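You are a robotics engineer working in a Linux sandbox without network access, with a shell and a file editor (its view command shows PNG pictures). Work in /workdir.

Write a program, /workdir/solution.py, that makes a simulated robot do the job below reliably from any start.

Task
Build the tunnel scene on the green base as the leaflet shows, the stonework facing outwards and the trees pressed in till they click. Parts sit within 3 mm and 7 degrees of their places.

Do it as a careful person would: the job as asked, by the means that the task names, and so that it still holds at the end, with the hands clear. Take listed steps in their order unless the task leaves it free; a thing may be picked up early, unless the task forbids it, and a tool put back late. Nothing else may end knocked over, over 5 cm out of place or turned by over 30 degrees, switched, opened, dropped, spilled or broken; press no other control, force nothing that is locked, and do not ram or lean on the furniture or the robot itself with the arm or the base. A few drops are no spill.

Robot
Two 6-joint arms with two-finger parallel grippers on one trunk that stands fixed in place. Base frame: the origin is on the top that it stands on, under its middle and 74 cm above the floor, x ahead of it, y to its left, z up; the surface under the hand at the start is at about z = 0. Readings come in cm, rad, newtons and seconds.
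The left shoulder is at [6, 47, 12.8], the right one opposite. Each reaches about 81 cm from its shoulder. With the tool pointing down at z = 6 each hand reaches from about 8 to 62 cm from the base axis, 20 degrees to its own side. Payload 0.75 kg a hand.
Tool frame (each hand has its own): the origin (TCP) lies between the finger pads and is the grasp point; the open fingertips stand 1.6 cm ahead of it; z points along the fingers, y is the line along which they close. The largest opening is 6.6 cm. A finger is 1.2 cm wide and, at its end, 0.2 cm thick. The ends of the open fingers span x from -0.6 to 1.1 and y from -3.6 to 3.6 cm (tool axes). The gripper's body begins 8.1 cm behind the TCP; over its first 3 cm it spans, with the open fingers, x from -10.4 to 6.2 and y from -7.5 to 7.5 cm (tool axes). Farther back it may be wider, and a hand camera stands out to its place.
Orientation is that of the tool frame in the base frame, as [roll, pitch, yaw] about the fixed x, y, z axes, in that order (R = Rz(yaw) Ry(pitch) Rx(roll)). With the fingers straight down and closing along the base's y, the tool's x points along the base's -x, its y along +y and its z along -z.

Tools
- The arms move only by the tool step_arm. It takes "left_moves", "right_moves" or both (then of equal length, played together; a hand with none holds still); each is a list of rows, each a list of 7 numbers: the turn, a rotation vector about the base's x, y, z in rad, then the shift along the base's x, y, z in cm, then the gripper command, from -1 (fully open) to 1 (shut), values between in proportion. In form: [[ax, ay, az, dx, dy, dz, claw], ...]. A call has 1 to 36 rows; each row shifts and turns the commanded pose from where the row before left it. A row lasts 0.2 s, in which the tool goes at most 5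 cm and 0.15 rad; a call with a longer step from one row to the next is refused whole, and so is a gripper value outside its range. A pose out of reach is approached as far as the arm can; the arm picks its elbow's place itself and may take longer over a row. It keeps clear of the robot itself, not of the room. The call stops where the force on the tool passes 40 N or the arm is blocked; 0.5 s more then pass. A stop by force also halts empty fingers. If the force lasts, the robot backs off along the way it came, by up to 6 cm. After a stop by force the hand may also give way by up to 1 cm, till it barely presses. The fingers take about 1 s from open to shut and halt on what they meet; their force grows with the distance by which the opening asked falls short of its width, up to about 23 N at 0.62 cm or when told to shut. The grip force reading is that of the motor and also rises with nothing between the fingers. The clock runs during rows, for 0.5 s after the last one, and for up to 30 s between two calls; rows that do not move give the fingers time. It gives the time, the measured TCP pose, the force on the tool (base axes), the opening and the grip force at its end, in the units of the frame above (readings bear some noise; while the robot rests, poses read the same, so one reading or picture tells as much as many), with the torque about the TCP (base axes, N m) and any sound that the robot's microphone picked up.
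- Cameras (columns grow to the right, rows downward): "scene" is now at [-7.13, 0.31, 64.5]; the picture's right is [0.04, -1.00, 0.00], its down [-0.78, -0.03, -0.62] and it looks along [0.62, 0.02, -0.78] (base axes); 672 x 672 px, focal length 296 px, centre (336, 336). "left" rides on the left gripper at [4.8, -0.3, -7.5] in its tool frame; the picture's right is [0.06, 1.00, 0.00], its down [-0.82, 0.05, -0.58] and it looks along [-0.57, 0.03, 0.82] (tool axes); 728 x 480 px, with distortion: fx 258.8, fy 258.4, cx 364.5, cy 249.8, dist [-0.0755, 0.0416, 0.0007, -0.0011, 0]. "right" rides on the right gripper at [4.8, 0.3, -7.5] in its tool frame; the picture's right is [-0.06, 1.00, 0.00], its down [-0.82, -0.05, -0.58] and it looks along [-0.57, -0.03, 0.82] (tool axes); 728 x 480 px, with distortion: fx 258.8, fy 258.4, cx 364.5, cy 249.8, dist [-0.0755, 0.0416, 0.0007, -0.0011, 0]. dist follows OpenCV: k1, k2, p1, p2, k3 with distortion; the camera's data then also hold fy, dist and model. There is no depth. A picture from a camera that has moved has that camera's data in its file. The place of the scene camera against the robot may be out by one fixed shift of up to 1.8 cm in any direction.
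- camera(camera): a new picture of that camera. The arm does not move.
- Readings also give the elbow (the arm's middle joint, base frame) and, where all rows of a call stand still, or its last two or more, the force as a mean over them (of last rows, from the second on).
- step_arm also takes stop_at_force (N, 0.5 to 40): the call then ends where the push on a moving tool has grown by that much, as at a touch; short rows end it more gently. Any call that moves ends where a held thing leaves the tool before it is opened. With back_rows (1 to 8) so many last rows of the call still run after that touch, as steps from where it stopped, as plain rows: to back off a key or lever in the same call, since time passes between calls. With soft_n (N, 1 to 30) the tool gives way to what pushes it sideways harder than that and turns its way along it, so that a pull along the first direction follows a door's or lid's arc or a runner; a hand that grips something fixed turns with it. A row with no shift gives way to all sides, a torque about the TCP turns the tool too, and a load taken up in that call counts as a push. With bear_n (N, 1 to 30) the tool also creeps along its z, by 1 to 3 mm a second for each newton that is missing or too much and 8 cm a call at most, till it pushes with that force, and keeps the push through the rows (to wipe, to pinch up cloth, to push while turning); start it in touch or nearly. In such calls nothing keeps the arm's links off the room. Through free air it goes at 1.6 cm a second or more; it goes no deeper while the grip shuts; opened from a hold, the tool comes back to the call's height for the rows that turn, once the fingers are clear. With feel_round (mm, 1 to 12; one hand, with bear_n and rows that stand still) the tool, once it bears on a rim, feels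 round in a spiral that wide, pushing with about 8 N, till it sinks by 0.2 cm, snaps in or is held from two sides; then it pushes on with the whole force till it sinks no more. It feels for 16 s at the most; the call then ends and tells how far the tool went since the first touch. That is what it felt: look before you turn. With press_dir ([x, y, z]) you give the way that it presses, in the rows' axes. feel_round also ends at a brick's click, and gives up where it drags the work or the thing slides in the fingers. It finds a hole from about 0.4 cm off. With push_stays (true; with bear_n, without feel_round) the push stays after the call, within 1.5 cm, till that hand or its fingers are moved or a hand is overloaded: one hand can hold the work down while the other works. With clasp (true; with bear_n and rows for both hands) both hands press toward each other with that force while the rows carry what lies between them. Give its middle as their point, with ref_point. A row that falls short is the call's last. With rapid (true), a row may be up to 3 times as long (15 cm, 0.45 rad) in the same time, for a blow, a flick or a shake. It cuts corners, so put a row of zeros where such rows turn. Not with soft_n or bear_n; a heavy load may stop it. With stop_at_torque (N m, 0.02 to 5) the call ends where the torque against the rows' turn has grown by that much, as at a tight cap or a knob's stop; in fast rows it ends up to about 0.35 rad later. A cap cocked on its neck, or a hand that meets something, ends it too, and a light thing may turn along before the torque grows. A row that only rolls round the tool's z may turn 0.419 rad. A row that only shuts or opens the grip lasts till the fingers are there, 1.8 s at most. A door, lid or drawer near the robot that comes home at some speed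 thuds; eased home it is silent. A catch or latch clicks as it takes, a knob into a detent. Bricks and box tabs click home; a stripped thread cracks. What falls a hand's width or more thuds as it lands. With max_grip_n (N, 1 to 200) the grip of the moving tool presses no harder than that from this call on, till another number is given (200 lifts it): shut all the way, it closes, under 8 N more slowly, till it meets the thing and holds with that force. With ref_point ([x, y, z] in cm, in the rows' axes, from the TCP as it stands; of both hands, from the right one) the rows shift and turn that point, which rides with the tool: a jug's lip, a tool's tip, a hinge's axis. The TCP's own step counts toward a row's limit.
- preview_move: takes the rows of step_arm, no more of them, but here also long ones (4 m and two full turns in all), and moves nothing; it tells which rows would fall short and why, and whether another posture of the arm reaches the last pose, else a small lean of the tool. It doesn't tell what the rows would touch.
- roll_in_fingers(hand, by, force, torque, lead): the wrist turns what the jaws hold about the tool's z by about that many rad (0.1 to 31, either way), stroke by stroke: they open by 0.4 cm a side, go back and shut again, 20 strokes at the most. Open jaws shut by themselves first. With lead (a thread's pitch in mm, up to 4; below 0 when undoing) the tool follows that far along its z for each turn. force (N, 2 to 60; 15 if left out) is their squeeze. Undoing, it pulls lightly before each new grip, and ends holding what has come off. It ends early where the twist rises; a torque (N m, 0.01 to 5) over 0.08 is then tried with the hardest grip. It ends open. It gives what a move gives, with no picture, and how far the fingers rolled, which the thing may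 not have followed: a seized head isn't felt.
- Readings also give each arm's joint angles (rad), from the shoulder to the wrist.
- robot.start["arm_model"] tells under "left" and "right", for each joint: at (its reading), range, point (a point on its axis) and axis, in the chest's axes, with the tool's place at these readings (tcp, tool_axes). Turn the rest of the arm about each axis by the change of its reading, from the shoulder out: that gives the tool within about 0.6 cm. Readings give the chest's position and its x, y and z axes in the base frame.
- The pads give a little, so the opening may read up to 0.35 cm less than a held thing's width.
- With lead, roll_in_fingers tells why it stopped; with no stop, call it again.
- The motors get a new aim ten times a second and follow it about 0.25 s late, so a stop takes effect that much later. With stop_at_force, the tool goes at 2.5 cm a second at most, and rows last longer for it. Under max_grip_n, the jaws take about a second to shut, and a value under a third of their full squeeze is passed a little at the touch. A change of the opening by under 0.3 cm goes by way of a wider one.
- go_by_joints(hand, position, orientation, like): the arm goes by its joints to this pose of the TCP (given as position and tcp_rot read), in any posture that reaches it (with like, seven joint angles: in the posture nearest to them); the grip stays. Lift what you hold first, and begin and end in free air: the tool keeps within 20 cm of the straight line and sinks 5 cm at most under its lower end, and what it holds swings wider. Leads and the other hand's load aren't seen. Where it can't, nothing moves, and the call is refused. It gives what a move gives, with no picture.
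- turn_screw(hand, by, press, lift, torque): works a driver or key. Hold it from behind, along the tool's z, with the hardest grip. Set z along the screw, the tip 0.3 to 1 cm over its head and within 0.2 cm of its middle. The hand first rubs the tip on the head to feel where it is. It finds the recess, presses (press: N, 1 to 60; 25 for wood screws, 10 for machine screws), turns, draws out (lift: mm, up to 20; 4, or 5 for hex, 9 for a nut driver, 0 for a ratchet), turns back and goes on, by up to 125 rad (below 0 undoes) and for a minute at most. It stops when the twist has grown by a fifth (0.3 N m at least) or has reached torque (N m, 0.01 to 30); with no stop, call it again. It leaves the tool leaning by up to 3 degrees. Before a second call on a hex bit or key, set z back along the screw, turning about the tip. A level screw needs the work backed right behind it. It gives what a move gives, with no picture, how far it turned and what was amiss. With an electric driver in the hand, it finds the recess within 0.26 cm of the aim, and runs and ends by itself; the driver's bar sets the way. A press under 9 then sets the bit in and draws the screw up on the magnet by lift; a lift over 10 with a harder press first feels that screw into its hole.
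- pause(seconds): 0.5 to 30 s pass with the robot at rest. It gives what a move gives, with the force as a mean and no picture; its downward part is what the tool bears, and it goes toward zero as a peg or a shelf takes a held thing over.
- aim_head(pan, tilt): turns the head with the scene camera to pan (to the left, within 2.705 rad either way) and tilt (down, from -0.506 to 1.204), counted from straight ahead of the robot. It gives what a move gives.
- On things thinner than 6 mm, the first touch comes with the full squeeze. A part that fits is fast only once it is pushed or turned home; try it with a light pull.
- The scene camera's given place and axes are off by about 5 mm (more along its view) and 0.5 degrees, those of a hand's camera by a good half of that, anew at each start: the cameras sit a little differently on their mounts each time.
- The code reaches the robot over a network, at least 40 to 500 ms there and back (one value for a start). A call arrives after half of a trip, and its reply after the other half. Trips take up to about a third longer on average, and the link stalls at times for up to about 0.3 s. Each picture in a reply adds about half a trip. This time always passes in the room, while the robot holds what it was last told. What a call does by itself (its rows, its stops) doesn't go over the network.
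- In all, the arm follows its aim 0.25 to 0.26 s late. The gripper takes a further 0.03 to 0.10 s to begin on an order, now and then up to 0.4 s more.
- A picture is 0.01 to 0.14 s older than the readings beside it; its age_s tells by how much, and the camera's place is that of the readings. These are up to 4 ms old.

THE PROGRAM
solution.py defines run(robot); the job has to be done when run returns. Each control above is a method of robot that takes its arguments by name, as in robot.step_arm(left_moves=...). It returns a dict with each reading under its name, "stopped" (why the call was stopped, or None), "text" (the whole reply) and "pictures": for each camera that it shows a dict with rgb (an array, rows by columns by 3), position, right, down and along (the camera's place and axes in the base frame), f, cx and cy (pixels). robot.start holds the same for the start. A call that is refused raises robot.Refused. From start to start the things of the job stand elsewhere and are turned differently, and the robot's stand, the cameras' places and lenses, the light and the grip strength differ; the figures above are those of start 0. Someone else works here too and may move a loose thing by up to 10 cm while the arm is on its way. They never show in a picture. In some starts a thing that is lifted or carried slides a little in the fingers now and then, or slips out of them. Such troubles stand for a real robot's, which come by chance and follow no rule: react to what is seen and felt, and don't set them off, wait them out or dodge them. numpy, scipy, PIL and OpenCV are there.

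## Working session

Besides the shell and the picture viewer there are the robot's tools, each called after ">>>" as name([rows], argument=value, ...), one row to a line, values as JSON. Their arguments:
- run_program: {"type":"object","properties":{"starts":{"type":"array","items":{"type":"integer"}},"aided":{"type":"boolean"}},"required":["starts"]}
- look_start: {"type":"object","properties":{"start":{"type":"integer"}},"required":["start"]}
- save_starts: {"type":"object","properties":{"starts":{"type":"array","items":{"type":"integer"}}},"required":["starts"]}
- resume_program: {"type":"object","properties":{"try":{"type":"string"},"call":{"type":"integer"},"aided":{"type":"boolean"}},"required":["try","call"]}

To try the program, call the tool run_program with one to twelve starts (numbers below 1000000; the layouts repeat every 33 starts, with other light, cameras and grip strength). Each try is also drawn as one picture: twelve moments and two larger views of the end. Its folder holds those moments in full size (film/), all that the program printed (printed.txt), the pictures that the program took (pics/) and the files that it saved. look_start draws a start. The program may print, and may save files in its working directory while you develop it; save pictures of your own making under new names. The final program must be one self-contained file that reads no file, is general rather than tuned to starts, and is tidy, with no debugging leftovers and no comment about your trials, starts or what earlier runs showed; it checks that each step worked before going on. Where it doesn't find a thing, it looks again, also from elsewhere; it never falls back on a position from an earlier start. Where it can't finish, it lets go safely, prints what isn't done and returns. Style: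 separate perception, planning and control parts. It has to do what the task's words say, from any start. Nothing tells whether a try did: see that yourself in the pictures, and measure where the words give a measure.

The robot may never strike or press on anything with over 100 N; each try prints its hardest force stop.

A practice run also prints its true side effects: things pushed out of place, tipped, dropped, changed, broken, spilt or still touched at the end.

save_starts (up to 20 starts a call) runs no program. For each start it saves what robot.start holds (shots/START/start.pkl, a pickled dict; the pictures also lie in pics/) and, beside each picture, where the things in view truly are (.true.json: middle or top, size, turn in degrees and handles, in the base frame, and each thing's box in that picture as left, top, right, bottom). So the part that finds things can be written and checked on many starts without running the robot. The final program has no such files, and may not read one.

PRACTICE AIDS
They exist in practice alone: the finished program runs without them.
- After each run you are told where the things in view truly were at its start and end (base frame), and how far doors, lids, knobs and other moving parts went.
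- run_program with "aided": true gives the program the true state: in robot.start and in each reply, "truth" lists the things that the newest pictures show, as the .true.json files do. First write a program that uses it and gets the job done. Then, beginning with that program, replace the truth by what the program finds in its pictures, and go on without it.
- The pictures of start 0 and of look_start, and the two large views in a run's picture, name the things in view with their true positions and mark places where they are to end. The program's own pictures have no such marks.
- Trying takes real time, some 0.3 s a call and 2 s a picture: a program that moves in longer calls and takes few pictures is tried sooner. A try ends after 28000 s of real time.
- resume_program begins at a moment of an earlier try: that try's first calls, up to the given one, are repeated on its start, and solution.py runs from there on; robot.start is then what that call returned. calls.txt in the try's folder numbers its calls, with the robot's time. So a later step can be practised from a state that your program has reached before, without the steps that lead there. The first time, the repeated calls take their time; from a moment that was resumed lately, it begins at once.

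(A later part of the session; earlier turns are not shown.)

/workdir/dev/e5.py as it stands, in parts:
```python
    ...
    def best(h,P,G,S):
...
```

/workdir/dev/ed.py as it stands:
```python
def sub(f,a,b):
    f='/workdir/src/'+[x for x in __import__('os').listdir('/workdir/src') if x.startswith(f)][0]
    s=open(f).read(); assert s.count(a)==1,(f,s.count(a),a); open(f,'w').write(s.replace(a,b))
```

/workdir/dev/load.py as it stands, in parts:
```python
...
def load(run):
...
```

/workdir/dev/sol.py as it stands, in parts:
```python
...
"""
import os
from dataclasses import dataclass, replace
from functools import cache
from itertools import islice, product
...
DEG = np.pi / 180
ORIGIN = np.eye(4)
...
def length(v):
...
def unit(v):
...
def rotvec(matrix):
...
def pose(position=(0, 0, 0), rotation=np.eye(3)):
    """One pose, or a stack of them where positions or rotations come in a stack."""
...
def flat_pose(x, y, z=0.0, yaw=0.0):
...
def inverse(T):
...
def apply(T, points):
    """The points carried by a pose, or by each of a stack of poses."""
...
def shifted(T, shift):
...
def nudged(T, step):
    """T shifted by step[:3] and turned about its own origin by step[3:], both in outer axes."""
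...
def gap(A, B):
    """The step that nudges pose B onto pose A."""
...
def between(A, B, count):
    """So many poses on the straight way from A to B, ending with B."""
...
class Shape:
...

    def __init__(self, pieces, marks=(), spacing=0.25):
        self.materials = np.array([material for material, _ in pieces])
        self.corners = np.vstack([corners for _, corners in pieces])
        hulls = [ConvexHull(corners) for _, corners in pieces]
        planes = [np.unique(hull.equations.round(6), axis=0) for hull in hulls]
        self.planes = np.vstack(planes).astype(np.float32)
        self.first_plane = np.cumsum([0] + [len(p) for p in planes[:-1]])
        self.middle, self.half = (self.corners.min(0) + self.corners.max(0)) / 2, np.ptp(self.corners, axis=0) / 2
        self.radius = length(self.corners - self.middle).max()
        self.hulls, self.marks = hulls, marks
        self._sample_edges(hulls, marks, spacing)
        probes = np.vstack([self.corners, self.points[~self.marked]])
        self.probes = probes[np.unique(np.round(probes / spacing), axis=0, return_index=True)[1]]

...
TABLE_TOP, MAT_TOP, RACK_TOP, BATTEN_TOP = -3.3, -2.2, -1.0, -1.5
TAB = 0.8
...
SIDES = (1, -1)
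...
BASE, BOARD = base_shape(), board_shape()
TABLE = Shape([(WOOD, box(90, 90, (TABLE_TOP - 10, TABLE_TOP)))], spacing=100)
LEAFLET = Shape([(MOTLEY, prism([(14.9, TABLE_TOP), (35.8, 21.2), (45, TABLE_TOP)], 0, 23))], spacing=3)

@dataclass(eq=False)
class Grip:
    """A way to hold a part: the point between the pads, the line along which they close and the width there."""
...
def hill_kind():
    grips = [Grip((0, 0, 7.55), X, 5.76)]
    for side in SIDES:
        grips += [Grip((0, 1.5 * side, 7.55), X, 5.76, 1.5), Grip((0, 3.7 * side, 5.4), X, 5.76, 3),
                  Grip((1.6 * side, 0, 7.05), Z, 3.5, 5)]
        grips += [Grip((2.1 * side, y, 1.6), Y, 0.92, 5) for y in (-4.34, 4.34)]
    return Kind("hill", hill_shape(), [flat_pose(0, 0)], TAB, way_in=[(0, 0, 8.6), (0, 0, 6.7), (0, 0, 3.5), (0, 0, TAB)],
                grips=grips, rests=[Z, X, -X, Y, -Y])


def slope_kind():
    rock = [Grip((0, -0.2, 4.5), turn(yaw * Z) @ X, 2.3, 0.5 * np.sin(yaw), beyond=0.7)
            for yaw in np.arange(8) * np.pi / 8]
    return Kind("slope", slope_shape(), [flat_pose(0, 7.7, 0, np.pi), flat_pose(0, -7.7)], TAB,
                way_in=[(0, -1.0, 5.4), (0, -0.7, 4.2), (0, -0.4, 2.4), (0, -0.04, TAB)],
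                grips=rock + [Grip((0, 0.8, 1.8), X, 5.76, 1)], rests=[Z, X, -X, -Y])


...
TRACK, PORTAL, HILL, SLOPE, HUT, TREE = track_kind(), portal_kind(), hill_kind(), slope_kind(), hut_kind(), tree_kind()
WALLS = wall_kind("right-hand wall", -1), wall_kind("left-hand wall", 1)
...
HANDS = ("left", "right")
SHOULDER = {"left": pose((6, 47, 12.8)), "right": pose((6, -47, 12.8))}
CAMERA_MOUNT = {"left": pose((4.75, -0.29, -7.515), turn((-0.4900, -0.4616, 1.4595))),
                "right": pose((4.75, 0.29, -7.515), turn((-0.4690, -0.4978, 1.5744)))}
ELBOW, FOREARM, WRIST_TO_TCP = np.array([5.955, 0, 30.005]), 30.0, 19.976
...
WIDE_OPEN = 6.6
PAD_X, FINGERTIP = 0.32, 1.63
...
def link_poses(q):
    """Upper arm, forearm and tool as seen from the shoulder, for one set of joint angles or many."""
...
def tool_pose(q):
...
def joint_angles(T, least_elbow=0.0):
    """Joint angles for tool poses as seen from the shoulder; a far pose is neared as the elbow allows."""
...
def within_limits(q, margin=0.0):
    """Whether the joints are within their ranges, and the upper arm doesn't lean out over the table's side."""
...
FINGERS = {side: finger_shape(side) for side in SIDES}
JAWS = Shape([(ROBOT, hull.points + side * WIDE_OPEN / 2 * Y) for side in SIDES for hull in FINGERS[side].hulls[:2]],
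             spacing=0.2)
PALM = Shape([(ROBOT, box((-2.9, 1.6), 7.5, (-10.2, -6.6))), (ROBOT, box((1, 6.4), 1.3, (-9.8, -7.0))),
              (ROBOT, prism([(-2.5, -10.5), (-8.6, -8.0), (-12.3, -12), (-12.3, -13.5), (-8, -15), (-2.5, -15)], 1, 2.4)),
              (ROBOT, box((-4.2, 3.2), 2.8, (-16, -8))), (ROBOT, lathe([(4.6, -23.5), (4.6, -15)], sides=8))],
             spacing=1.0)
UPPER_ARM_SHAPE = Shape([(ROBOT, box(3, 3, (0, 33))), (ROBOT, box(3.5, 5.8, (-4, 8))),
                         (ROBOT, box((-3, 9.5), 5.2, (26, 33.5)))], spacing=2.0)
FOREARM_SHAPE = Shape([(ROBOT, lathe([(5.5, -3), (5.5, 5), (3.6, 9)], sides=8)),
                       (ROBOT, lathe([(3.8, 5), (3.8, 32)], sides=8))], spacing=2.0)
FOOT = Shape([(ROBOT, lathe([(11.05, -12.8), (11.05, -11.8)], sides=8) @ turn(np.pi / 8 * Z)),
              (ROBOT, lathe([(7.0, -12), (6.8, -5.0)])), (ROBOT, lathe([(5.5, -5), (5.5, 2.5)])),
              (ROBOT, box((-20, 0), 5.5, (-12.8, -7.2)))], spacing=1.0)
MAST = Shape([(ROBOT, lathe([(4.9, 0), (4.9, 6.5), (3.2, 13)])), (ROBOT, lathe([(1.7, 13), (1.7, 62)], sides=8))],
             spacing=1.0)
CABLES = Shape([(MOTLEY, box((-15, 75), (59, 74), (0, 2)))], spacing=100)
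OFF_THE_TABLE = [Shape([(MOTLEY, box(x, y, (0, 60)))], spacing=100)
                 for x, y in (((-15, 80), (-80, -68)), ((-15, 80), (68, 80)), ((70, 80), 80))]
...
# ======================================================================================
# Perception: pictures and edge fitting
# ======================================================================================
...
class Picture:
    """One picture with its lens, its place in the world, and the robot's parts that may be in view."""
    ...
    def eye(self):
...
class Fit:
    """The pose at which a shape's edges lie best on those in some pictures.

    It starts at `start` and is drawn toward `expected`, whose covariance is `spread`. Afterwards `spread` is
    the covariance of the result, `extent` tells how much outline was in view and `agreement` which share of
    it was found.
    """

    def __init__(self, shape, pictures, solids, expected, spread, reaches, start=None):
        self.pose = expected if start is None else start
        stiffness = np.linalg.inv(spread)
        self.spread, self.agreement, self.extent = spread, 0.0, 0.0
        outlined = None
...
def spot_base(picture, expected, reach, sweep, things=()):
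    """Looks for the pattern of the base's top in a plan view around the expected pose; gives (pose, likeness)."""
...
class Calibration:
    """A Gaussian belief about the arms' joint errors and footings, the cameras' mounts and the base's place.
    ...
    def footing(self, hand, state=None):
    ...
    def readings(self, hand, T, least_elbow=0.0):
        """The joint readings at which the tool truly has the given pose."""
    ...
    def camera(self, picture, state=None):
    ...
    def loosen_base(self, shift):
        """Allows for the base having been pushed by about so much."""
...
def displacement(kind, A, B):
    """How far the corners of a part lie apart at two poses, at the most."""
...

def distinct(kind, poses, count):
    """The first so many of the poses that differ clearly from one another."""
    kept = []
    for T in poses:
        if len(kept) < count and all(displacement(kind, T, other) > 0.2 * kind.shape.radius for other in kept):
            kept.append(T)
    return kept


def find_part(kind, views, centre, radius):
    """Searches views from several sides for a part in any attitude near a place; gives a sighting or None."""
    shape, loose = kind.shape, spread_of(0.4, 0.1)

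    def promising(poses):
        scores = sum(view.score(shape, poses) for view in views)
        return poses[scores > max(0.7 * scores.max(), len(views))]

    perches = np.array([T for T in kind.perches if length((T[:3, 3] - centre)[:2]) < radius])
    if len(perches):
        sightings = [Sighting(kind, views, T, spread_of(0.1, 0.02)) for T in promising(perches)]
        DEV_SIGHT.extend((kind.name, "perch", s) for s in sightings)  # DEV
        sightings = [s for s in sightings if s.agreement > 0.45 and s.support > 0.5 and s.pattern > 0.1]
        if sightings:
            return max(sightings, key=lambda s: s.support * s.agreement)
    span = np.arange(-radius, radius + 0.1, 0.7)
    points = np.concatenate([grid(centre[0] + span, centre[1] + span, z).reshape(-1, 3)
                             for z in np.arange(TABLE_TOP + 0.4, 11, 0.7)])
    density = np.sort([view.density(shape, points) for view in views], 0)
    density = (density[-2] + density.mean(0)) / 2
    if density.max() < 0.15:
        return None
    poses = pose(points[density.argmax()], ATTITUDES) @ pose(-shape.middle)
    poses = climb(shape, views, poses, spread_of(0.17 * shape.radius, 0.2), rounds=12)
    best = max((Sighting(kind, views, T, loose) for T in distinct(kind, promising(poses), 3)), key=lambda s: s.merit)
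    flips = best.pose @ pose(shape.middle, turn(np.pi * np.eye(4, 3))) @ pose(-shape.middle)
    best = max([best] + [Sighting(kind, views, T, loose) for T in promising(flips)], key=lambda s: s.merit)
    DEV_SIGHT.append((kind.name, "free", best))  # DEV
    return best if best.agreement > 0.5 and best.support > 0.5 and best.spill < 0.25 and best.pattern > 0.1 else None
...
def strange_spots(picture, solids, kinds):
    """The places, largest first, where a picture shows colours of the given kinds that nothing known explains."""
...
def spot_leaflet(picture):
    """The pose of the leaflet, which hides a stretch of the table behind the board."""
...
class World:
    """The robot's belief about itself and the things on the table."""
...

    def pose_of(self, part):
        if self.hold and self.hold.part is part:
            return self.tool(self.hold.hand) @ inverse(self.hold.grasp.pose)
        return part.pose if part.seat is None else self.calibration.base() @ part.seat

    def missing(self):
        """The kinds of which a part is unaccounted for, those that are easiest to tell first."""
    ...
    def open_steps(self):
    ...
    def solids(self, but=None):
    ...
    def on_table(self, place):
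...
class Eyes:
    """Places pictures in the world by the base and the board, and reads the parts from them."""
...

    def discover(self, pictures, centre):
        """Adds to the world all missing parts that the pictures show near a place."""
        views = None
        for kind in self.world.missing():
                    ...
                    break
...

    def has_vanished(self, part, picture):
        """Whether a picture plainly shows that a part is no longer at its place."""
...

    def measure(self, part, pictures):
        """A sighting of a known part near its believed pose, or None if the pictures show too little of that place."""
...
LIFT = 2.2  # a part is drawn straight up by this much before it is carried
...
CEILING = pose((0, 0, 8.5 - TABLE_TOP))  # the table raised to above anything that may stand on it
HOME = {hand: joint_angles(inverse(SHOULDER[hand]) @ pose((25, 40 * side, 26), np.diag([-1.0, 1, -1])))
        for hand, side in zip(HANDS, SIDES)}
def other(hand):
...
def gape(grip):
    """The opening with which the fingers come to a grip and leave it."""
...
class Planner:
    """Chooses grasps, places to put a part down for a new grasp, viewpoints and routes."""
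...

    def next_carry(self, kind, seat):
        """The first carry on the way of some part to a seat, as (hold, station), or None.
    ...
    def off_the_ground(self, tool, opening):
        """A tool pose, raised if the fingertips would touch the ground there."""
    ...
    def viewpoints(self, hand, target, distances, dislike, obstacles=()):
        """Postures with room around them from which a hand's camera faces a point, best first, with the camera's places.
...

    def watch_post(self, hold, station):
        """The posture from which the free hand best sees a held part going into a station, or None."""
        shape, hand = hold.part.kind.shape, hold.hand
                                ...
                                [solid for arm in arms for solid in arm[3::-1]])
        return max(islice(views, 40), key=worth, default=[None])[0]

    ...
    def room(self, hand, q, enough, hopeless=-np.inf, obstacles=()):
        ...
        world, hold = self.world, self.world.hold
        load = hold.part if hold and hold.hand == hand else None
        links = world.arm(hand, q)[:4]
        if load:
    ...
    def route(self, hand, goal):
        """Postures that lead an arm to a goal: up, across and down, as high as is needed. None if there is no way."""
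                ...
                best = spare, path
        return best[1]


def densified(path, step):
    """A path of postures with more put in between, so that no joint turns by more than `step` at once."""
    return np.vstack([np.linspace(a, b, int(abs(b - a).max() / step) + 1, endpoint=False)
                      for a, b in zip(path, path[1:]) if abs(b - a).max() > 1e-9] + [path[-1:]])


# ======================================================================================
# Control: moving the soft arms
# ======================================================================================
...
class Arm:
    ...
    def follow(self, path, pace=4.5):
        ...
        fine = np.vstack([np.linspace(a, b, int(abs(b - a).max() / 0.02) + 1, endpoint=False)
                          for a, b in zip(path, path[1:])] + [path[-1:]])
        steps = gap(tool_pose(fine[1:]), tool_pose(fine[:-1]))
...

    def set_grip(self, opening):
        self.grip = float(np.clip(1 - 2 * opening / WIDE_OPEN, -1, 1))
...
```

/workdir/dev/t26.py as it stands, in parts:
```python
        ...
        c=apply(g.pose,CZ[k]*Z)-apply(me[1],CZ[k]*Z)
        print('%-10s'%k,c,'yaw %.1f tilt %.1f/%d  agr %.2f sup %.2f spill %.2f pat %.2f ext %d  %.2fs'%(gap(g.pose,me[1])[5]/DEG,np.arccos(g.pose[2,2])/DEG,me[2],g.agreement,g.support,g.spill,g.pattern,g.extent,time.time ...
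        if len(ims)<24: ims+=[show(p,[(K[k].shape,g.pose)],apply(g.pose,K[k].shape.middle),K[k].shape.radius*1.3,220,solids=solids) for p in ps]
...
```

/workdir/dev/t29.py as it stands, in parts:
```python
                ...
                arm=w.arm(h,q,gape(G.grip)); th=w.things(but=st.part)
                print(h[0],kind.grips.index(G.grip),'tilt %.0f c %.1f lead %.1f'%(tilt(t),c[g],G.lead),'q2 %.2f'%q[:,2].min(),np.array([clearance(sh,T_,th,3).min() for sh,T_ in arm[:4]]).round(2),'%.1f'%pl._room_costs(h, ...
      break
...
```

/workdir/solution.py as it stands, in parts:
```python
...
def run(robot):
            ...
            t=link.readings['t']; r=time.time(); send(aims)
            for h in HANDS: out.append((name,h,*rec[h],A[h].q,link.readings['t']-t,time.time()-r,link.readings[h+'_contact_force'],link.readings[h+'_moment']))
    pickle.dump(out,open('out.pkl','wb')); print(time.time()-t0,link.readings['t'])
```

```bash
cd /workdir && cp src/g_control.py dev/old_control.py && cat > src/g_control.py <<'E'


# ======================================================================================
# Control: moving the soft arms
# ======================================================================================

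FAST, LADEN, SLOW = 4.5, 3.0, 1.2  # paces, in cm a row


class Setback(Exception):
    """A step has not gone as planned; the job looks again and plans anew."""


class Link:
    """The connection to the robot, with its newest readings and the number of clicks that it has heard."""

    def __init__(self, robot):
        self.robot, self.readings, self.clicks = robot, robot.start, 0
        self.arms = {hand: Arm(self, hand) for hand in HANDS}

    def step(self, hand, rows):
        try:
            self.readings = self.robot.step_arm(**{hand + "_moves": rows})
        except self.robot.Refused as refusal:
            raise Setback(f"a move was refused: {refusal}") from refusal
        self.clicks += any(sound in str(self.readings.get("heard")) for sound in ("snap", "click"))
        if self.readings["stopped"]:
            for arm in self.arms.values():
                arm.command, arm.free_moves = tool_pose(arm.q), 0
            raise Setback(self.readings["stopped"])

    def picture(self, name):
        picture = Picture(name, self.robot.camera(camera=name)["pictures"][name])
        if name in HANDS:
            self.arms[name].note_camera_place(picture.reported)
        return picture


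class Arm:
    """One arm. Its motors' aims are set so as to make up for gravity and for friction in the joints.

    Rows only shift the commanded pose, which can't be read, so the belief about it is corrected after free moves.
    """

    FRICTION = np.array([0.0050, 0.0105, 0.0080, 0.0030, 0.0035, 0.0050])
    ROWS_PER_CALL = 36

    def __init__(self, link, hand):
        self.link, self.hand = link, hand
        self.claw, self.reading_errors = -1.0, []
        self.command, self.free_moves = tool_pose(self.q + self.sag(self.q)), 0

    def _reading(self):
        position, angles = (self.link.readings[self.hand + key] for key in ("_position", "_tcp_rot"))
        return pose(position, Rotation.from_euler("xyz", angles).as_matrix())

    def note_camera_place(self, reported):
        """The reading of the tool is off by a fixed shift from what the camera's reported place implies."""
        self.reading_errors.append(gap(self._reading(), reported @ inverse(CAMERA_MOUNT[self.hand]))[:3])

    @property
    def q(self):
        error = np.mean(self.reading_errors or [0], axis=0)
        return joint_angles(inverse(SHOULDER[self.hand]) @ shifted(self._reading(), -error))

    @property
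    def opening(self):
        return self.link.readings[self.hand + "_opening"]

    @staticmethod
    def sag(q):
        """How far each motor has to aim past a joint angle to hold it against gravity."""
        upper, fore, tool = (T[..., :3, :] for T in link_poses(q))
        hand = tool[..., 2] - 0.1 * tool[..., 0]
        levers = [np.vecdot(v, np.cross(upper[..., 1], Z)) for v in (fore[..., 3] / FOREARM, fore[..., 2], hand)]
        twists = [np.vecdot(np.cross(Z, hand), axis) for axis in (fore[..., 2], fore[..., 1], tool[..., 2])]
        return -1e-3 * np.stack([0 * levers[0], 18.5 * levers[0] + 8.3 * levers[1] + 1.6 * levers[2],
                                 10.1 * levers[1] + 0.8 * levers[2],
                                 10.9 * twists[0], 6.7 * twists[1], 9.8 * twists[2]], -1)

    def _send(self, poses):
        """Leads the commanded pose through the given ones, a row each unless the step is too long for that."""
        aims = [self.command]
        for T in poses:
            aims.extend(between(aims[-1], T, int(stride(gap(T, aims[-1])) / 4.9) + 1))
        for first in range(0, len(aims) - 1, self.ROWS_PER_CALL):
            batch = np.array(aims[first:first + self.ROWS_PER_CALL + 1])
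            steps = gap(batch[1:], batch[:-1]).tolist()
            self.link.step(self.hand, [[*step[3:], *step[:3], self.claw] for step in steps])
            self.command = batch[-1]

    def follow(self, path, pace, touching=False):
        """Goes through a list of joint readings and comes to rest with no joint about to slip."""
        path = densified(np.vstack([self.q, path]), 0.02)
        rows_gone = np.cumsum([0, *stride(gap(tool_pose(path[1:]), tool_pose(path[:-1]))) / pace + 1e-9])
        count = 1 if rows_gone[-1] < 0.4 else int(rows_gone[-1] + 2.5)
        speeds = np.minimum(1, np.minimum(0.5 * np.arange(1, count + 1), 0.35 * np.arange(count, 0, -1)))
        marks = np.cumsum(speeds) / speeds.sum() * rows_gone[-1]
        wanted = np.column_stack([np.interp(marks, rows_gone, joint) for joint in path.T])
        lean, aims = np.zeros(6), []
        for before, q in zip([path[0], *wanted], wanted):
            lean = np.clip(lean + (q - before) / 0.0006, -1, 1)
            aims.append(q + self.sag(q) + lean * self.FRICTION)
        rest = path[-1] + self.sag(path[-1])
        self._send(tool_pose(np.array(aims + [aims[-1]] * 2 + [rest])))
        moved = np.ptp(path, axis=0) > 0.02
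        if moved.any() and not touching:
            self.free_moves += 1
            error = np.clip(self.q - path[-1], -0.03, 0.03) * moved
            self.command = tool_pose(rest + error / min(self.free_moves, 5))

    def set_grip(self, opening):
        self.claw = float(np.clip(1 - 2 * opening / WIDE_OPEN, -1, 1))
        self._send([self.command] * 2)


def stride(steps):
    """The size of steps in cm, with a turn counted like the shift that takes as long."""
    return np.maximum(length(steps[..., :3]), 33 * length(steps[..., 3:]))


class Pilot:
    """Moves the hands to poses in the world."""

    HOVER = 0.45  # the height over a narrow place at which a part is lined up
    LIGHT_PUSH = 0.7  # aiming so far past what stops the tool presses it with some 5 N

    def __init__(self, world, planner):
        self.world, self.planner, self.arms, self.calibration = world, planner, world.arms, world.calibration

    def travel(self, hand, postures):
        """Goes to the first of the postures to which there is a way; tells whether there was one."""
        for q in islice(postures, 8):
            path = self.planner.route(hand, q)
            if path is not None:
                self.arms[hand].follow(path, LADEN if self.world.load(hand) else FAST)
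                return True
        return False

    def travel_to(self, hand, T):
        if not self.travel(hand, [self.calibration.readings(hand, T)]):
            raise Setback(f"there is no free way for the {hand} hand")

    def go_home(self, hand):
        if abs(self.arms[hand].q - HOME[hand]).max() > 0.05 and not self.travel(hand, [HOME[hand]]):
            self.arms[hand].follow(self.planner.way_out(hand), SLOW, touching=True)

    def glide(self, hand, *goals, touching=False):
        """Takes the tool slowly along straight lines."""
        corners = [self.world.tool(hand), *goals]
        path = self.calibration.readings(hand, np.concatenate([between(A, B, 6) for A, B in zip(corners, goals)]), 0.45)
        if not within_limits(path, margin=-0.06).all() or abs(np.diff([self.arms[hand].q, *path], axis=0)).max() > 0.4:
            raise Setback(f"the {hand} arm is at the end of its reach")
        self.arms[hand].follow(path, SLOW, touching)

    def trim(self, hand, goal, point, height_slack=0.15):
        """Brings a point of the tool frame closely to where it is at the goal pose.

        The three big joints move in jerks, so small misses are taken out by a slight lean of the wrist.
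        """
        slack = np.array([0.025, 0.025, height_slack / 2, 0.012, 0.012, 0.004])
        if stride(gap(goal, self.world.tool(hand))) > 1.0:
            self.glide(hand, goal)
        for attempt in range(7):
            q = self.arms[hand].q
            poses = self.calibration.tool(hand, q + 1e-5 * np.eye(7, 6, -1)) @ pose(point)
            miss, J = gap(goal @ pose(point), poses[0]) / slack, (gap(poses[1:], poses[0]) / slack).T * 1e5
            if abs(miss).max() < 2.0 + 0.3 * attempt:
                return
            options = []
            for big in product((0, 1), repeat=3):
                step = np.linalg.lstsq(np.vstack([J * (*big, 1, 1, 1), 10 * np.eye(6)]), [*miss, *[0] * 6])[0]
                options.append((length(J @ step - miss) ** 2 + (1 + 0.5 * attempt) * sum(big), step))
            step = min(options, key=lambda option: option[0])[1]
            self.arms[hand].follow([q + step / max(abs(step).max() / 0.08, 1)], SLOW, touching=True)

    def lower(self, hand, start, end, past=0.0):
        """Lowers the tool along a line in short steps, so that it only presses lightly on what may stop it.

        The last step aims `past` the end. Tells whether the tool came about all the way.
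        """
        line, stalls = gap(start, end), 0
        height = gap(self.world.tool(hand), end)[2]
        while height > 0.15 - past and stalls < 2:
            step = min(height + past, self.LIGHT_PUSH)
            aside = line[:3] * (1, 1, 0) * np.clip((height - step) / line[2], 0, 1)
            self.glide(hand, shifted(end, aside + (height - step) * Z), touching=True)
            before, height = height, gap(self.world.tool(hand), end)[2]
            stalls += before - height < 0.3 * step
        return height < 0.35

    def shoulder_arc(self, hand, point):
        """The shift of a point of the tool frame, and the turn of the joints, per cm that the shoulder alone lifts it."""
        joints = np.eye(6)[1]
        places = apply(self.calibration.tool(hand, self.arms[hand].q + np.outer([0, 1e-4], joints)), point)
        shift = (places[1] - places[0]) * 1e4
        return shift / shift[2], joints / shift[2]

    def relax(self, hand):
        self.arms[hand].follow([self.arms[hand].q], SLOW, touching=True)
E
cat > src/h_job.py <<'E'


# ======================================================================================
# Control: the job
# ======================================================================================

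class Scout:
    """Takes the pictures that keep the belief about the world true."""

    SWEEP = ((35, 25), (35, -25), (15, 20), (15, -20), (35, 0), (40, 48), (40, -48), (3, 22), (3, -22), (55, 30), (55, -30))

    def __init__(self, link, pilot):
        self.link, self.pilot, self.planner, self.world = link, pilot, pilot.planner, pilot.world
        self.eyes = Eyes(self.world)

    def look(self, camera):
        return self.eyes.place(self.link.picture(camera))

    def look_around(self, hand, place, count, distances=(15, 26)):
        """Pictures of a place from so many different sides."""
        pictures = []

        def dislike(toward):
            seen = sum(np.maximum(toward @ unit(picture.eye - place), 0) ** 4 for picture in pictures)
            return 8 * (toward[..., 2] - 0.72) ** 2 + 4 * seen

        for _ in range(count):
            if self.pilot.travel(hand, (q for q, _ in self.planner.viewpoints(hand, place, distances, dislike))):
                pictures.append(self.look(hand))
        return pictures

    def calibrate(self):
        self.world.leaflet = spot_leaflet(self.look("scene"))
        for hand, side in zip(HANDS, SIDES):
            self.look_around(hand, -4 * side * X, 2, (22, 28))
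            self.look_around(hand, -4 * side * X, 3, (16, 24))
            self.pilot.go_home(hand)

    def take_stock(self):
        """Checks that the known parts are still there, and looks for the others."""
        for hand in HANDS:
            self.pilot.go_home(hand)
        overview = self.look("scene")
        self.world.parts = [part for part in self.world.parts if not self.eyes.has_vanished(part, overview)]
        self._follow_up(overview, overview)
        for x, y in self.SWEEP:
            if not self.world.missing():
                break
            place = apply(self.world.calibration.stand, (x, y, 2))
            for picture in self._visit(place, 1, (26, 34)):
                self._follow_up(picture, overview)

    def _visit(self, place, count, distances):
        hand = min(HANDS, key=lambda hand: length(place - self.world.calibration.footing(hand)[:3, 3]))
        self.pilot.go_home(other(hand))
        return self.look_around(hand, place, count, distances)

    def _follow_up(self, picture, overview):
        """Looks closely at each place at which a picture hints at a missing part."""
        world, visited = self.world, []
        while world.missing() and len(visited) < 8 + len(world.parts):
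            spots = [spot for spot in strange_spots(picture, world.solids(), world.missing())
                     if world.on_table(spot) and all(length(spot - seen) > 3 for seen in visited)]
            if not spots:
                break
            visited.append(spots[0])
            self.eyes.discover(self._visit(spots[0], 2, (16, 26)) + [overview], spots[0])


class Builder:
    """Carries one part from where it is to a station."""

    def __init__(self, link, scout):
        self.link, self.scout, self.pilot, self.planner = link, scout, scout.pilot, scout.planner
        self.world, self.eyes, self.arms = scout.world, scout.eyes, link.arms

    def pick_up(self, hold):
        hand, part, grasp, arm = hold.hand, hold.part, hold.grasp, self.arms[hold.hand]
        back, pad = pose(-grasp.lead * Z), (PAD_X, 0, FINGERTIP)
        self.pilot.go_home(other(hand))
        arm.set_grip(gape(grasp.grip))
        self.pilot.travel_to(hand, part.pose @ grasp.pose @ back)
        planned, sighting = part.pose, self.eyes.measure(part, [self.scout.look(hand)])
        if not (sighting and sighting.present):
            self.world.parts.remove(part)
            raise Setback(f"the {part.kind.name} is not where it was")
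        part.pose = sighting.pose
        if displacement(part.kind, part.pose, planned) > 0.6:
            raise Setback(f"the {part.kind.name} has shifted")
        goal = self.planner.off_the_ground(part.pose @ grasp.pose, gape(grasp.grip))
        self.pilot.trim(hand, goal @ back @ pose(0.6 * Z), pad, height_slack=0.3)
        self.pilot.glide(hand, goal, touching=True)
        self.pilot.trim(hand, goal, pad)
        arm.set_grip(0)
        if not fits(grasp.grip, arm.opening):
            self.let_go(hold)
            self.world.parts.remove(part)
            raise Setback(f"the fingers didn't close on the {part.kind.name} as they should")
        miss = gap(inverse(part.pose @ grasp.pose) @ self.world.tool(hand), ORIGIN)
        hold.grasp = replace(grasp, pose=grasp.pose @ nudged(ORIGIN, miss * (1, 0, 1, 0, 1, 0)))
        self.world.hold = hold
        self.pilot.glide(hand, shifted(self.world.tool(hand), LIFT * Z), touching=True)

    def let_go(self, hold):
        """Opens the fingers just enough and draws them back."""
        self.pilot.relax(hold.hand)
        hold.part.pose, self.world.hold = self.world.pose_of(hold.part), None
        self.arms[hold.hand].set_grip(gape(hold.grasp.grip))
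        self.pilot.glide(hold.hand, self.world.tool(hold.hand) @ pose(-hold.grasp.lead * Z))

    def check_hold(self):
        """Measures how the part lies in the fingers; gives how far that is from the former belief."""
        hold = self.world.hold
        if not fits(hold.grasp.grip, self.arms[hold.hand].opening):
            raise Setback(f"the {hold.part.kind.name} has left the fingers")
        believed, sighting = self.world.pose_of(hold.part), self.eyes.measure(hold.part, [*map(self.scout.look, HANDS)])
        if not (sighting and sighting.present):
            raise Setback(f"the {hold.part.kind.name} can't be made out in the hand")
        hold.grasp = replace(hold.grasp, pose=inverse(sighting.pose) @ self.world.tool(hold.hand))
        return displacement(hold.part.kind, sighting.pose, believed)

    def put_down(self, station):
        hold = self.world.hold
        self.pilot.go_home(other(hold.hand))
        self.pilot.travel_to(hold.hand, self._tool_at(station, station.way_in[0]))
        self.pilot.travel(other(hold.hand), self.planner.watch_posts(hold, station))
        if self.check_hold() > 0.8:
            raise Setback(f"the {hold.part.kind.name} has slipped in the fingers")
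        above = self.world.tool(hold.hand)
        try:
            self._insert(hold, station)
        except Setback:
            self.pilot.glide(hold.hand, shifted(self.world.tool(hold.hand), TAB * Z), above, touching=True)
            raise
        self.let_go(hold)
        self.world.calibration.loosen_base(0.01)
        self._confirm(hold.part, station)

    def _tool_at(self, station, offset):
        return shifted(station.pose, offset) @ self.world.hold.grasp.pose

    def _insert(self, hold, station):
        """Lines a part up over each narrow place of its way in, and lowers it through."""
        hand, kind, pilot, clicks = hold.hand, hold.part.kind, self.pilot, self.link.clicks
        pilot.trim(hand, self._tool_at(station, station.way_in[0]), inverse(hold.grasp.pose)[:3, 3], height_slack=0.5)
        for above, gate in zip(station.way_in, station.way_in[1:]):
            arc, joints = pilot.shoulder_arc(hand, inverse(hold.grasp.pose)[:3, 3])
            hover = gate + pilot.HOVER * arc
            if not pilot.lower(hand, self._tool_at(station, above), self._tool_at(station, hover)) or self.check_hold() > 0.4:
                raise Setback(f"the {kind.name} has met something on its way in")
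            pilot.trim(hand, self._tool_at(station, hover), inverse(hold.grasp.pose)[:3, 3], height_slack=0.2)
            self.arms[hand].follow([self.arms[hand].q - (pilot.HOVER + 0.35) * joints], SLOW, touching=True)
        pilot.lower(hand, self._tool_at(station, station.way_in[-1] + 0.1 * Z), self._tool_at(station, 0), past=0.25)
        self.check_hold()
        if displacement(kind, self.world.pose_of(hold.part), station.pose) > 0.5:
            raise Setback(f"the {kind.name} hasn't gone in")
        if kind.clicks and station.seat is not None:
            for push in (1.2, 2.0, 3.0):
                if self.link.clicks == clicks:
                    pilot.glide(hand, shifted(self.world.tool(hand), -push * Z), touching=True)
            if self.link.clicks == clicks:
                raise Setback(f"the {kind.name} hasn't clicked")

    def _confirm(self, part, station):
        """Measures where a part has come to rest, and notes whether it sits in its seat."""
        sighting = self.eyes.measure(part, [*map(self.scout.look, HANDS)])
        if not (sighting and sighting.present):
            self.world.parts.remove(part)
            raise Setback(f"the {part.kind.name} is not where it was put down")
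        part.pose = sighting.pose
        if station.seat is not None:
            if not sits_at(part.kind, part.pose, self.world.calibration.base() @ station.seat):
                raise Setback(f"the {part.kind.name} doesn't sit right")
            part.seat = station.seat


def find_stand(link):
    """The rough pose of the robot in the world, or None if the base is nowhere to be seen."""
    for hand, arm in link.arms.items():
        arm.follow([HOME[hand]], FAST)
    for pan, tilt in ((0, 1.0), (0.4, 0.9), (-0.4, 0.9)):
        link.robot.aim_head(pan=pan, tilt=tilt)
        base, likeness = spot_base(link.picture("scene"), flat_pose(34, 0, -TABLE_TOP, -90 * DEG), 22, 30 * DEG)
        if likeness > 0.35:
            return inverse(base)
    return None


class Job:
    """Works through the leaflet's steps, and starts a step afresh after a setback."""

    TRIES_PER_STEP = 14

    def __init__(self, link, stand):
        self.world = World(Calibration(stand), link.arms)
        self.planner = Planner(self.world)
        self.pilot = Pilot(self.world, self.planner)
        self.scout = Scout(link, self.pilot)
        self.builder = Builder(link, self.scout)

    def run(self):
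        self.scout.calibrate()
        tries = Counter()
        while self.world.open_steps() and tries[len(self.world.open_steps())] < self.TRIES_PER_STEP:
            tries[len(self.world.open_steps())] += 1
            try:
                self._advance()
            except Setback as setback:
                print("Setback:", setback)
        for hand in HANDS:
            self.pilot.go_home(hand)
        for kind, _ in self.world.open_steps():
            print("Not done:", kind.name)

    def _advance(self):
        world, hold = self.world, self.world.hold
        if hold and not fits(hold.grasp.grip, world.arms[hold.hand].opening):
            world.parts.remove(hold.part)
            world.hold = hold = None
        if not hold:
            self.scout.take_stock()
            world.uncharted = False
        kind, seat = world.open_steps()[0]
        carry = self.planner.next_carry(kind, seat)
        if not carry:
            raise Setback(f"no way is found to bring the {kind.name} to its seat")
        if not hold:
            self.builder.pick_up(carry[0])
        self.builder.put_down(carry[1])


def run(robot):
    link = Link(robot)
    stand = find_stand(link)
    if stand is None:
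        print("Not done: the base is nowhere to be seen, so nothing is built.")
    else:
        Job(link, stand).run()
E
cd dev && sed -i '/# DEV$/d' ../src/*.py && python - <<'E'
from ed import sub
sub('a','import os\n','import os\nfrom collections import Counter\n')
sub('b','way_in=[(0, 0, 8.6), (0, 0, 6.7), (0, 0, 3.5), (0, 0, TAB)]','way_in=[(0, 0, 8.6), (0, 0, 6.2), (0, 0, TAB)]')
sub('b','way_in=[(0, -1.0, 5.4), (0, -0.7, 4.2), (0, -0.4, 2.4), (0, -0.04, TAB)]','way_in=[(0, -1.0, 5.6), (0, -0.7, 3.7), (0, -0.04, TAB)]')
sub('e','''    def pose_of(self, part):''','''    def load(self, hand):
        return self.hold.part if self.hold and self.hold.hand == hand else None

    def pose_of(self, part):''')
sub('e','''def distinct(kind''','''def sits_at(kind, T, seat):
    """Whether a part at some pose is well within what the task allows for a seat."""
    off = gap(T @ pose(kind.shape.middle), seat @ pose(kind.shape.middle))
    tilt = np.arccos(min(T[:3, 2] @ seat[:3, 2], 1))
    return length(off[:3]) < 0.22 and tilt < 4.5 * DEG and displacement(kind, T, seat) < 0.55


def distinct(kind''')
sub('f','''        load = hold.part if hold and hold.hand == hand else None
        links = world.arm(hand, q)[:4]''','''        load, links = world.load(hand), world.arm(hand, q)[:4]''')
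sub('f','''@dataclass(eq=False)
class Station:''','''def fits(grip, opening):
    """Whether shut fingers with this opening hold a part by a grip."""
    return max(grip.width - 0.6, 0.2) < opening < grip.width + 0.35


@dataclass(eq=False)
class Station:''')
sub('f','''    def watch_post(self, hold, station):
        """The posture from which the free hand best sees a held part going into a station, or None."""''','''    def watch_posts(self, hold, station):
        """Postures from which the free hand sees a held part going into a station, best first."""''')
sub('f','''        return max(islice(views, 40), key=worth, default=[None])[0]''','''        return [q for q, _ in sorted(islice(views, 40), key=worth, reverse=True)]''')
sub('f','''        return best[1]


def densified''','''        return best[1]

    def way_out(self, hand):
        """Postures that lead straight up and then home, for an arm that has no free route."""
        q, T = self.world.arms[hand].q, self.world.tool(hand)
        rises = np.outer(np.linspace(0, max(20 - T[2, 3], 0), 5), Z)
        up = self.calibration.readings(hand, shifted(T, rises), min(q[2], 0.55))
        return [*up[within_limits(up, margin=-0.04)], HOME[hand]]


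def densified''')
sub('f','''                      for a, b in zip(path, path[1:]) if abs(b - a).max() > 1e-9] + [path[-1:]])''','''                      for a, b in zip(path, path[1:])] + [path[-1:]])''')
sub('f','pose((25, 40 * side, 26)','pose((27, 41 * side, 26)')
E
cat > hooks.py <<'E'


# ---------------------------------------------------------------- development hooks (never in the final file)
import pickle, time, traceback, resource
np.set_printoptions(precision=2, suppress=True, linewidth=200)
KINDS = [TRACK, PORTAL, *WALLS, HILL, SLOPE, HUT, TREE]
SHAPES = [k.shape for k in KINDS] + [BASE, BOARD, TABLE, LEAFLET, FINGERS[1], FINGERS[-1], PALM, UPPER_ARM_SHAPE, FOREARM_SHAPE, FOOT, MAST, CABLES, *OFF_THE_TABLE]
class D: log = []; n = 0; world = None; link = None; trace = None; stop_after = None
def pack(solids): return [(SHAPES.index(s), T) for s, T in solids]
def note(tag, **k): D.log.append(dict(tag=tag, t=D.link.readings["t"] if D.link else 0, **k))
def say(*a): print("%5.0f" % D.link.readings["t"], *a, file=D.trace, flush=True)
def wrap(owner, name, after=None, before=None):
    old = getattr(owner, name) if owner else globals()[name]
    def new(*a, **k):
        if before: before(*a, **k)
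        r = old(*a, **k)
        if after: after(r, *a, **k)
        return r
    setattr(owner, name, new) if owner else globals().__setitem__(name, new)
def sd(s): return s and {k: getattr(s, k) for k in ("pose", "agreement", "support", "spill", "pattern", "extent", "area", "present")}
def st(s): return "none" if not s else "agr %.2f sup %.2f spill %.2f pat %.2f ext %d" % (s.agreement, s.support, s.spill, s.pattern, s.extent)
def snapshot():
    w = D.world; c = w.calibration
    return dict(stand=c.stand, state=c.state.copy(), leaflet=w.leaflet, uncharted=w.uncharted, q={h: w.arms[h].q for h in HANDS}, opening={h: w.arms[h].opening for h in HANDS},
                parts=[(KINDS.index(p.kind), w.pose_of(p), None if p.seat is None else [x is p.seat for x in p.kind.seats].index(True)) for p in w.parts],
                hold=w.hold and (w.hold.hand, w.parts.index(w.hold.part), w.hold.part.kind.grips.index(w.hold.grasp.grip), w.hold.grasp.pose, w.hold.grasp.lead))
class Spy:
    def __init__(self, robot): self.robot, self.start, self.Refused, self.calls = robot, robot.start, robot.Refused, 0
    def __getattr__(self, name):
        def call(**k):
            r = getattr(self.robot, name)(**k); self.calls += 1
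            d = {a: b for a, b in r.items() if a not in ("pictures", "text")}
            if name == "camera": D.n += 1; d["pic"] = {a: b for a, b in r["pictures"][k["camera"]].items() if a != "rgb"}
            note("call", name=name, args=k, reply=d, n=D.n, call=self.calls)
            if r.get("stopped") or r.get("heard"): say("   !!", r.get("heard"), r.get("stopped"))
            return r
        return call
def install():
    wrap(Link, "__init__", lambda r, s, robot: setattr(D, "link", s))
    wrap(World, "__init__", lambda r, s, *a: setattr(D, "world", s))
    wrap(Link, "picture", lambda p, *a: setattr(p, "n", D.n))
    def obs(f, s, p, shape, *a, **k): p.__dict__.setdefault("fits", []).append(({BASE: "base", BOARD: "board", JAWS: "jaws"}[shape], round(float(f.agreement), 2), int(f.extent)))
    wrap(Calibration, "observe", obs)
    def placed(p, *a): note("placed", n=p.n, name=p.name, pose=p.pose, white=p.white, robot=pack(p.robot_solids), fits=p.fits, world=snapshot()); say("      pic", p.n, p.name, p.eye, p.fits)
    wrap(Eyes, "place", placed)
    def measured(s, eyes, part, pictures):
        e = D.world.pose_of(part); note("measure", part=D.world.parts.index(part), pics=[p.n for p in pictures], world=snapshot(), result=sd(s))
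        say("   measure", part.kind.name, [p.n for p in pictures], st(s), s and gap(s.pose, e) * np.repeat([1, 57.3], 3))
    wrap(Eyes, "measure", measured)
    wrap(Eyes, "discover", None, lambda eyes, pictures, centre: (note("discover", pics=[p.n for p in pictures], centre=centre, world=snapshot()), say("discover", centre, [p.n for p in pictures])))
    wrap(None, "find_part", lambda s, kind, *a: s and say("   found", kind.name, s.pose[:3, 3], rotvec(s.pose[:3, :3]) * 57.3, st(s)))
    wrap(Eyes, "has_vanished", lambda r, eyes, part, p: r and say("VANISHED", part.kind.name, part.pose[:3, 3]))
    def carried(c, pl, kind, seat):
        note("plan", world=snapshot(), kind=KINDS.index(kind))
        say("plan", kind.name, seat[:2, 3], c and (c[0].hand, c[0].part.kind.grips.index(c[0].grasp.grip), "from", c[0].part.pose[:3, 3], "to", c[1].pose[:3, 3], "tilt %.0f" % (np.arccos(-(c[1].pose @ c[0].grasp.pose)[2, 2].clip(-1, 1)) * 57.3), "call", D.link.robot.calls))
    wrap(Planner, "next_carry", carried)
    def trimmed(r, s, hand, goal, point, **k):
        miss = gap(goal @ pose(point), D.world.tool(hand) @ pose(point)); note("trim", miss=miss, moves=D.link.robot.calls - D.c0); say("      trim", D.link.robot.calls - D.c0, miss * np.repeat([1, 57.3], 3))
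    wrap(Pilot, "trim", trimmed, lambda *a, **k: setattr(D, "c0", D.link.robot.calls))
    wrap(Pilot, "lower", lambda r, s, hand, a, b, **k: say("      lower", r, D.link.robot.calls - D.c0, gap(D.world.tool(hand), b)[:3], D.link.readings[hand + "_contact_force"]), lambda *a, **k: setattr(D, "c0", D.link.robot.calls))
    wrap(Arm, "follow", lambda r, s, path, pace, touching=False: note("follow", hand=s.hand, start=D.q0, goal=path[-1], end=s.q, touching=touching), lambda s, *a, **k: setattr(D, "q0", s.q))
    wrap(Arm, "set_grip", lambda r, s, o: say("      grip", s.hand, round(o, 2), s.opening))
    wrap(Setback, "__init__", lambda r, s, *a: (say("SETBACK", *a), note("setback", text=a[0])))
main = run
def run(robot):
    D.trace = open("trace.txt", "w"); install(); note("start", reply={a: b for a, b in robot.start.items() if a != "pictures"})
    try: main(Spy(robot))
    except Exception: print(traceback.format_exc()[-900:])
    finally:
        pickle.dump(D.log, open("log.pkl", "wb"))
        print("t %.0f cpu %.0f mem %d pics %d" % (D.link.readings["t"], time.process_time(), resource.getrusage(0).ru_maxrss / 1024, D.n))
E
cat > mk.sh <<'E'
#!/bin/sh
# builds dev/sol.py (src + hooks); "mk.sh run [extra.py]" also installs it as solution.py
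cd /workdir && cat src/*.py dev/hooks.py > dev/sol.py
[ "$1" = run ] && cat dev/sol.py $2 > solution.py
exit 0
E
./mk.sh run; python -c "import sol"; python -m pyflakes sol.py 2>&1 | head
```

```text
python3.13: No module named pyflakes
```

```bash
cd /workdir && cat > dev/x_stock.py <<'E'
Scout.SWEEP=()
def _r(self):
    self.scout.calibrate(); self.scout.take_stock(); print('missing',[k.name for k in self.world.missing()]); note('end',world=snapshot())
    for h in HANDS: self.pilot.go_home(h)
Job.run=_r
E
dev/mk.sh run dev/x_stock.py
```

```text
(no output)
```

>>> run_program(starts=[0,10,15], aided=true)

```text
start 0: the program ran to its end; ended at 74 s after 32 calls; force stops 0; side effects: none; picture: runs/010_start0/film.png
truly, at the start (base frame, cm): scenic base middle [39.1, -0.5, 2.2], turned -90.0 degrees; double track middle [23.2, -0.5, 2.3], turned -90.0 degrees; painted portal middle [48.0, 24.0, 5.3], turned -90.0 degrees; painted left-hand wall middle [38.0, 28.0, 3.8], turned -90.0 degrees; painted right-hand wall middle [38.0, 20.0, 3.8], turned -90.0 degrees; grassy slope middle [31.5, -21.0, 4.6], turned -90.0 degrees; double track middle [23.2, -24.5, 2.3], turned -90.0 degrees; painted portal middle [43.0, 24.0, 5.3], turned -90.0 degrees; painted left-hand wall middle [33.0, 28.0, 3.8], turned -90.0 degrees; painted right-hand wall middle [33.0, 20.0, 3.8], turned -90.0 degrees; grassy slope middle [41.3, -39.9, 3.5], turned -8.0 degrees; hollow hill middle [40.8, -20.1, 5.9], turned -89.0 degrees; lineside hut middle [17.5, -19.5, 1.4], turned -29.0 degrees; model tree middle [17.4, 34.6, 3.5], turned -137.0 degrees; model tree middle [16.8, -8.2, 3.5], turned -97.0 degrees; model tree middle [17.6, 17.2, 3.5],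 turned -16.0 degrees
truly, at the end (base frame, cm): scenic base middle [39.1, -0.5, 2.2], turned -90.0 degrees; double track middle [23.2, -0.5, 2.3], turned -90.0 degrees; painted portal middle [48.0, 24.0, 5.3], turned -90.0 degrees; painted left-hand wall middle [38.0, 28.0, 3.8], turned -90.0 degrees; painted right-hand wall middle [38.0, 20.0, 3.8], turned -90.0 degrees; grassy slope middle [31.5, -21.0, 4.6], turned -90.0 degrees; double track middle [23.2, -24.5, 2.3], turned -90.0 degrees; painted portal middle [43.0, 24.0, 5.3], turned -90.0 degrees; painted left-hand wall middle [33.0, 28.0, 3.8], turned -90.0 degrees; painted right-hand wall middle [33.0, 20.0, 3.8], turned -90.0 degrees; grassy slope middle [41.3, -39.9, 3.5], turned -8.0 degrees; hollow hill middle [40.8, -20.1, 5.9], turned -89.0 degrees; lineside hut middle [17.5, -19.5, 1.4], turned -29.0 degrees; model tree middle [17.4, 34.6, 3.5], turned -137.0 degrees; model tree middle [16.8, -8.2, 3.5], turned -97.0 degrees; model tree middle [17.6, 17.2, 3.5], turned -16.0 degrees
nt('missing',[k.name for k in self.world.missing()]); note('end',world=snapshot())
                            ~~~~~~~~~~~~~~~~~~~~~^^
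  File "solution.py", line 1821, in take_stock
    self._follow_up(overview, overview)
    ~~~~~~~~~~~~~~~^^^^^^^^^^^^^^^^^^^^
  File "solution.py", line 1843, in _follow_up
    self.eyes.discover(self._visit(spots[0], 2, (16, 26)) + [overview], spots[0])
    ~~~~~~~~~~~~~~~~~~^^^^^^^^^^^^^^^^^^^^^^^^^^^^^^^^^^^^^^^^^^^^^^^^^^^^^^^^^^^
  File "solution.py", line 2030, in new
    r = old(*a, **k)
  File "solution.py", line 1235, in discover
    sighting = find_part(kind, views, centre, 7.5)
  File "solution.py", line 2030, in new
    r = old(*a, **k)
  File "solution.py", line 1028, in find_part
    best = max((Sighting(kind, views, T, loose) for T in distinct(kind, promising(poses), 3)), key=lambda s: s.merit)
ValueError: max() iterable argument is empty

t 73 cpu 5 mem 150 pics 15

start 10: the program ran to its end; ended at 205 s after 77 calls; force stops 0; side effects: none; picture: runs/010_start10/film.png
truly, at the start (base frame, cm): scenic base middle [34.1, 4.5, 2.2], turned -90.0 degrees; double track middle [18.2, 4.5, 2.3], turned -90.0 degrees; painted portal middle [43.0, 29.0, 5.3], turned -90.0 degrees; painted left-hand wall middle [33.0, 33.0, 3.8], turned -90.0 degrees; painted right-hand wall middle [33.0, 25.0, 3.8], turned -90.0 degrees; grassy slope middle [9.2, -8.9, 3.5], turned -75.0 degrees; double track middle [18.2, -19.5, 2.3], turned -90.0 degrees; painted portal middle [38.0, 29.0, 5.3], turned -90.0 degrees; painted left-hand wall middle [28.0, 33.0, 3.8], turned -90.0 degrees; painted right-hand wall middle [28.0, 25.0, 3.8], turned -90.0 degrees; grassy slope middle [29.3, -30.6, 4.0], turned 93.0 degrees; hollow hill middle [44.0, -33.8, 5.3], turned -17.0 degrees; lineside hut middle [38.5, -31.0, 1.2], turned 17.0 degrees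; model tree middle [17.0, 38.6, 1.8], turned 179.0 degrees; model tree middle [31.2, 40.8, 3.5], turned 34.0 degrees; model tree middle [11.4, 3.5, 3.5], turned -94.0 degrees
truly, at the end (base frame, cm): scenic base middle [34.1, 4.5, 2.2], turned -90.0 degrees; double track middle [18.2, 4.5, 2.3], turned -90.0 degrees; painted portal middle [43.0, 29.0, 5.3], turned -90.0 degrees; painted left-hand wall middle [33.0, 33.0, 3.8], turned -90.0 degrees; painted right-hand wall middle [33.0, 25.0, 3.8], turned -90.0 degrees; grassy slope middle [9.2, -8.9, 3.5], turned -75.0 degrees; double track middle [18.2, -19.5, 2.3], turned -90.0 degrees; painted portal middle [38.0, 29.0, 5.3], turned -90.0 degrees; painted left-hand wall middle [28.0, 33.0, 3.8], turned -90.0 degrees; painted right-hand wall middle [28.0, 25.0, 3.8], turned -90.0 degrees; grassy slope middle [29.3, -30.6, 4.0], turned 93.0 degrees; hollow hill middle [44.0, -33.8, 5.3], turned -17.0 degrees; lineside hut middle [38.5, -31.0, 1.2], turned 17.0 degrees; model tree middle [17.0, 38.6, 1.8], turned 179.0 degrees; model tree middle [31.2, 40.8, 3.5], turned 34.0 degrees; model tree middle [11.4, 3.5, 3.5], turned -94.0 degrees
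missing []
t 205 cpu 25 mem 155 pics 35

start 15: the program ran to its end; ended at 74 s after 36 calls; force stops 0; side effects: none; picture: runs/010_start15/film.png
truly, at the start (base frame, cm): scenic base middle [34.1, -0.5, 2.2], turned -90.0 degrees; double track middle [18.2, -0.5, 2.3], turned -90.0 degrees; painted portal middle [43.0, 24.0, 5.3], turned -90.0 degrees; painted left-hand wall middle [33.0, 28.0, 3.8], turned -90.0 degrees; painted right-hand wall middle [33.0, 20.0, 3.8], turned -90.0 degrees; grassy slope middle [29.2, -21.4, 4.6], turned -90.0 degrees; double track middle [18.2, -24.5, 2.3], turned -90.0 degrees; painted portal middle [38.0, 24.0, 5.3], turned -90.0 degrees; painted left-hand wall middle [28.0, 28.0, 3.8], turned -90.0 degrees; painted right-hand wall middle [28.0, 20.0, 3.8], turned -90.0 degrees; grassy slope middle [8.0, -24.0, 3.5], turned -63.0 degrees; hollow hill middle [54.6, -29.9, 2.9], turned -166.0 degrees; lineside hut middle [35.6, -31.4, 2.5], turned -135.0 degrees; model tree middle [20.0, 11.9, 2.4], turned 131.0 degrees; model tree middle [12.9, 35.2, 3.5], turned 57.0 degrees; model tree middle [12.2, 20.9, 3.5], turned 157.0 degrees
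truly, at the end (base frame, cm): scenic base middle [34.1, -0.5, 2.2], turned -90.0 degrees; double track middle [18.2, -0.5, 2.3], turned -90.0 degrees; painted portal middle [43.0, 24.0, 5.3], turned -90.0 degrees; painted left-hand wall middle [33.0, 28.0, 3.8], turned -90.0 degrees; painted right-hand wall middle [33.0, 20.0, 3.8], turned -90.0 degrees; grassy slope middle [29.2, -21.4, 4.6], turned -90.0 degrees; double track middle [18.2, -24.5, 2.3], turned -90.0 degrees; painted portal middle [38.0, 24.0, 5.3], turned -90.0 degrees; painted left-hand wall middle [28.0, 28.0, 3.8], turned -90.0 degrees; painted right-hand wall middle [28.0, 20.0, 3.8], turned -90.0 degrees; grassy slope middle [8.0, -24.0, 3.5], turned -63.0 degrees; hollow hill middle [54.6, -29.9, 2.9], turned -166.0 degrees; lineside hut middle [35.6, -31.4, 2.5], turned -135.0 degrees; model tree middle [20.0, 11.9, 2.4], turned 131.0 degrees; model tree middle [12.9, 35.2, 3.5], turned 57.0 degrees; model tree middle [12.2, 20.9, 3.5], turned 157.0 degrees
nt('missing',[k.name for k in self.world.missing()]); note('end',world=snapshot())
                            ~~~~~~~~~~~~~~~~~~~~~^^
  File "solution.py", line 1821, in take_stock
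    self._follow_up(overview, overview)
    ~~~~~~~~~~~~~~~^^^^^^^^^^^^^^^^^^^^
  File "solution.py", line 1843, in _follow_up
    self.eyes.discover(self._visit(spots[0], 2, (16, 26)) + [overview], spots[0])
    ~~~~~~~~~~~~~~~~~~^^^^^^^^^^^^^^^^^^^^^^^^^^^^^^^^^^^^^^^^^^^^^^^^^^^^^^^^^^^
  File "solution.py", line 2030, in new
    r = old(*a, **k)
  File "solution.py", line 1235, in discover
    sighting = find_part(kind, views, centre, 7.5)
  File "solution.py", line 2030, in new
    r = old(*a, **k)
  File "solution.py", line 1028, in find_part
    best = max((Sighting(kind, views, T, loose) for T in distinct(kind, promising(poses), 3)), key=lambda s: s.merit)
ValueError: max() iterable argument is empty

t 74 cpu 9 mem 150 pics 17
```

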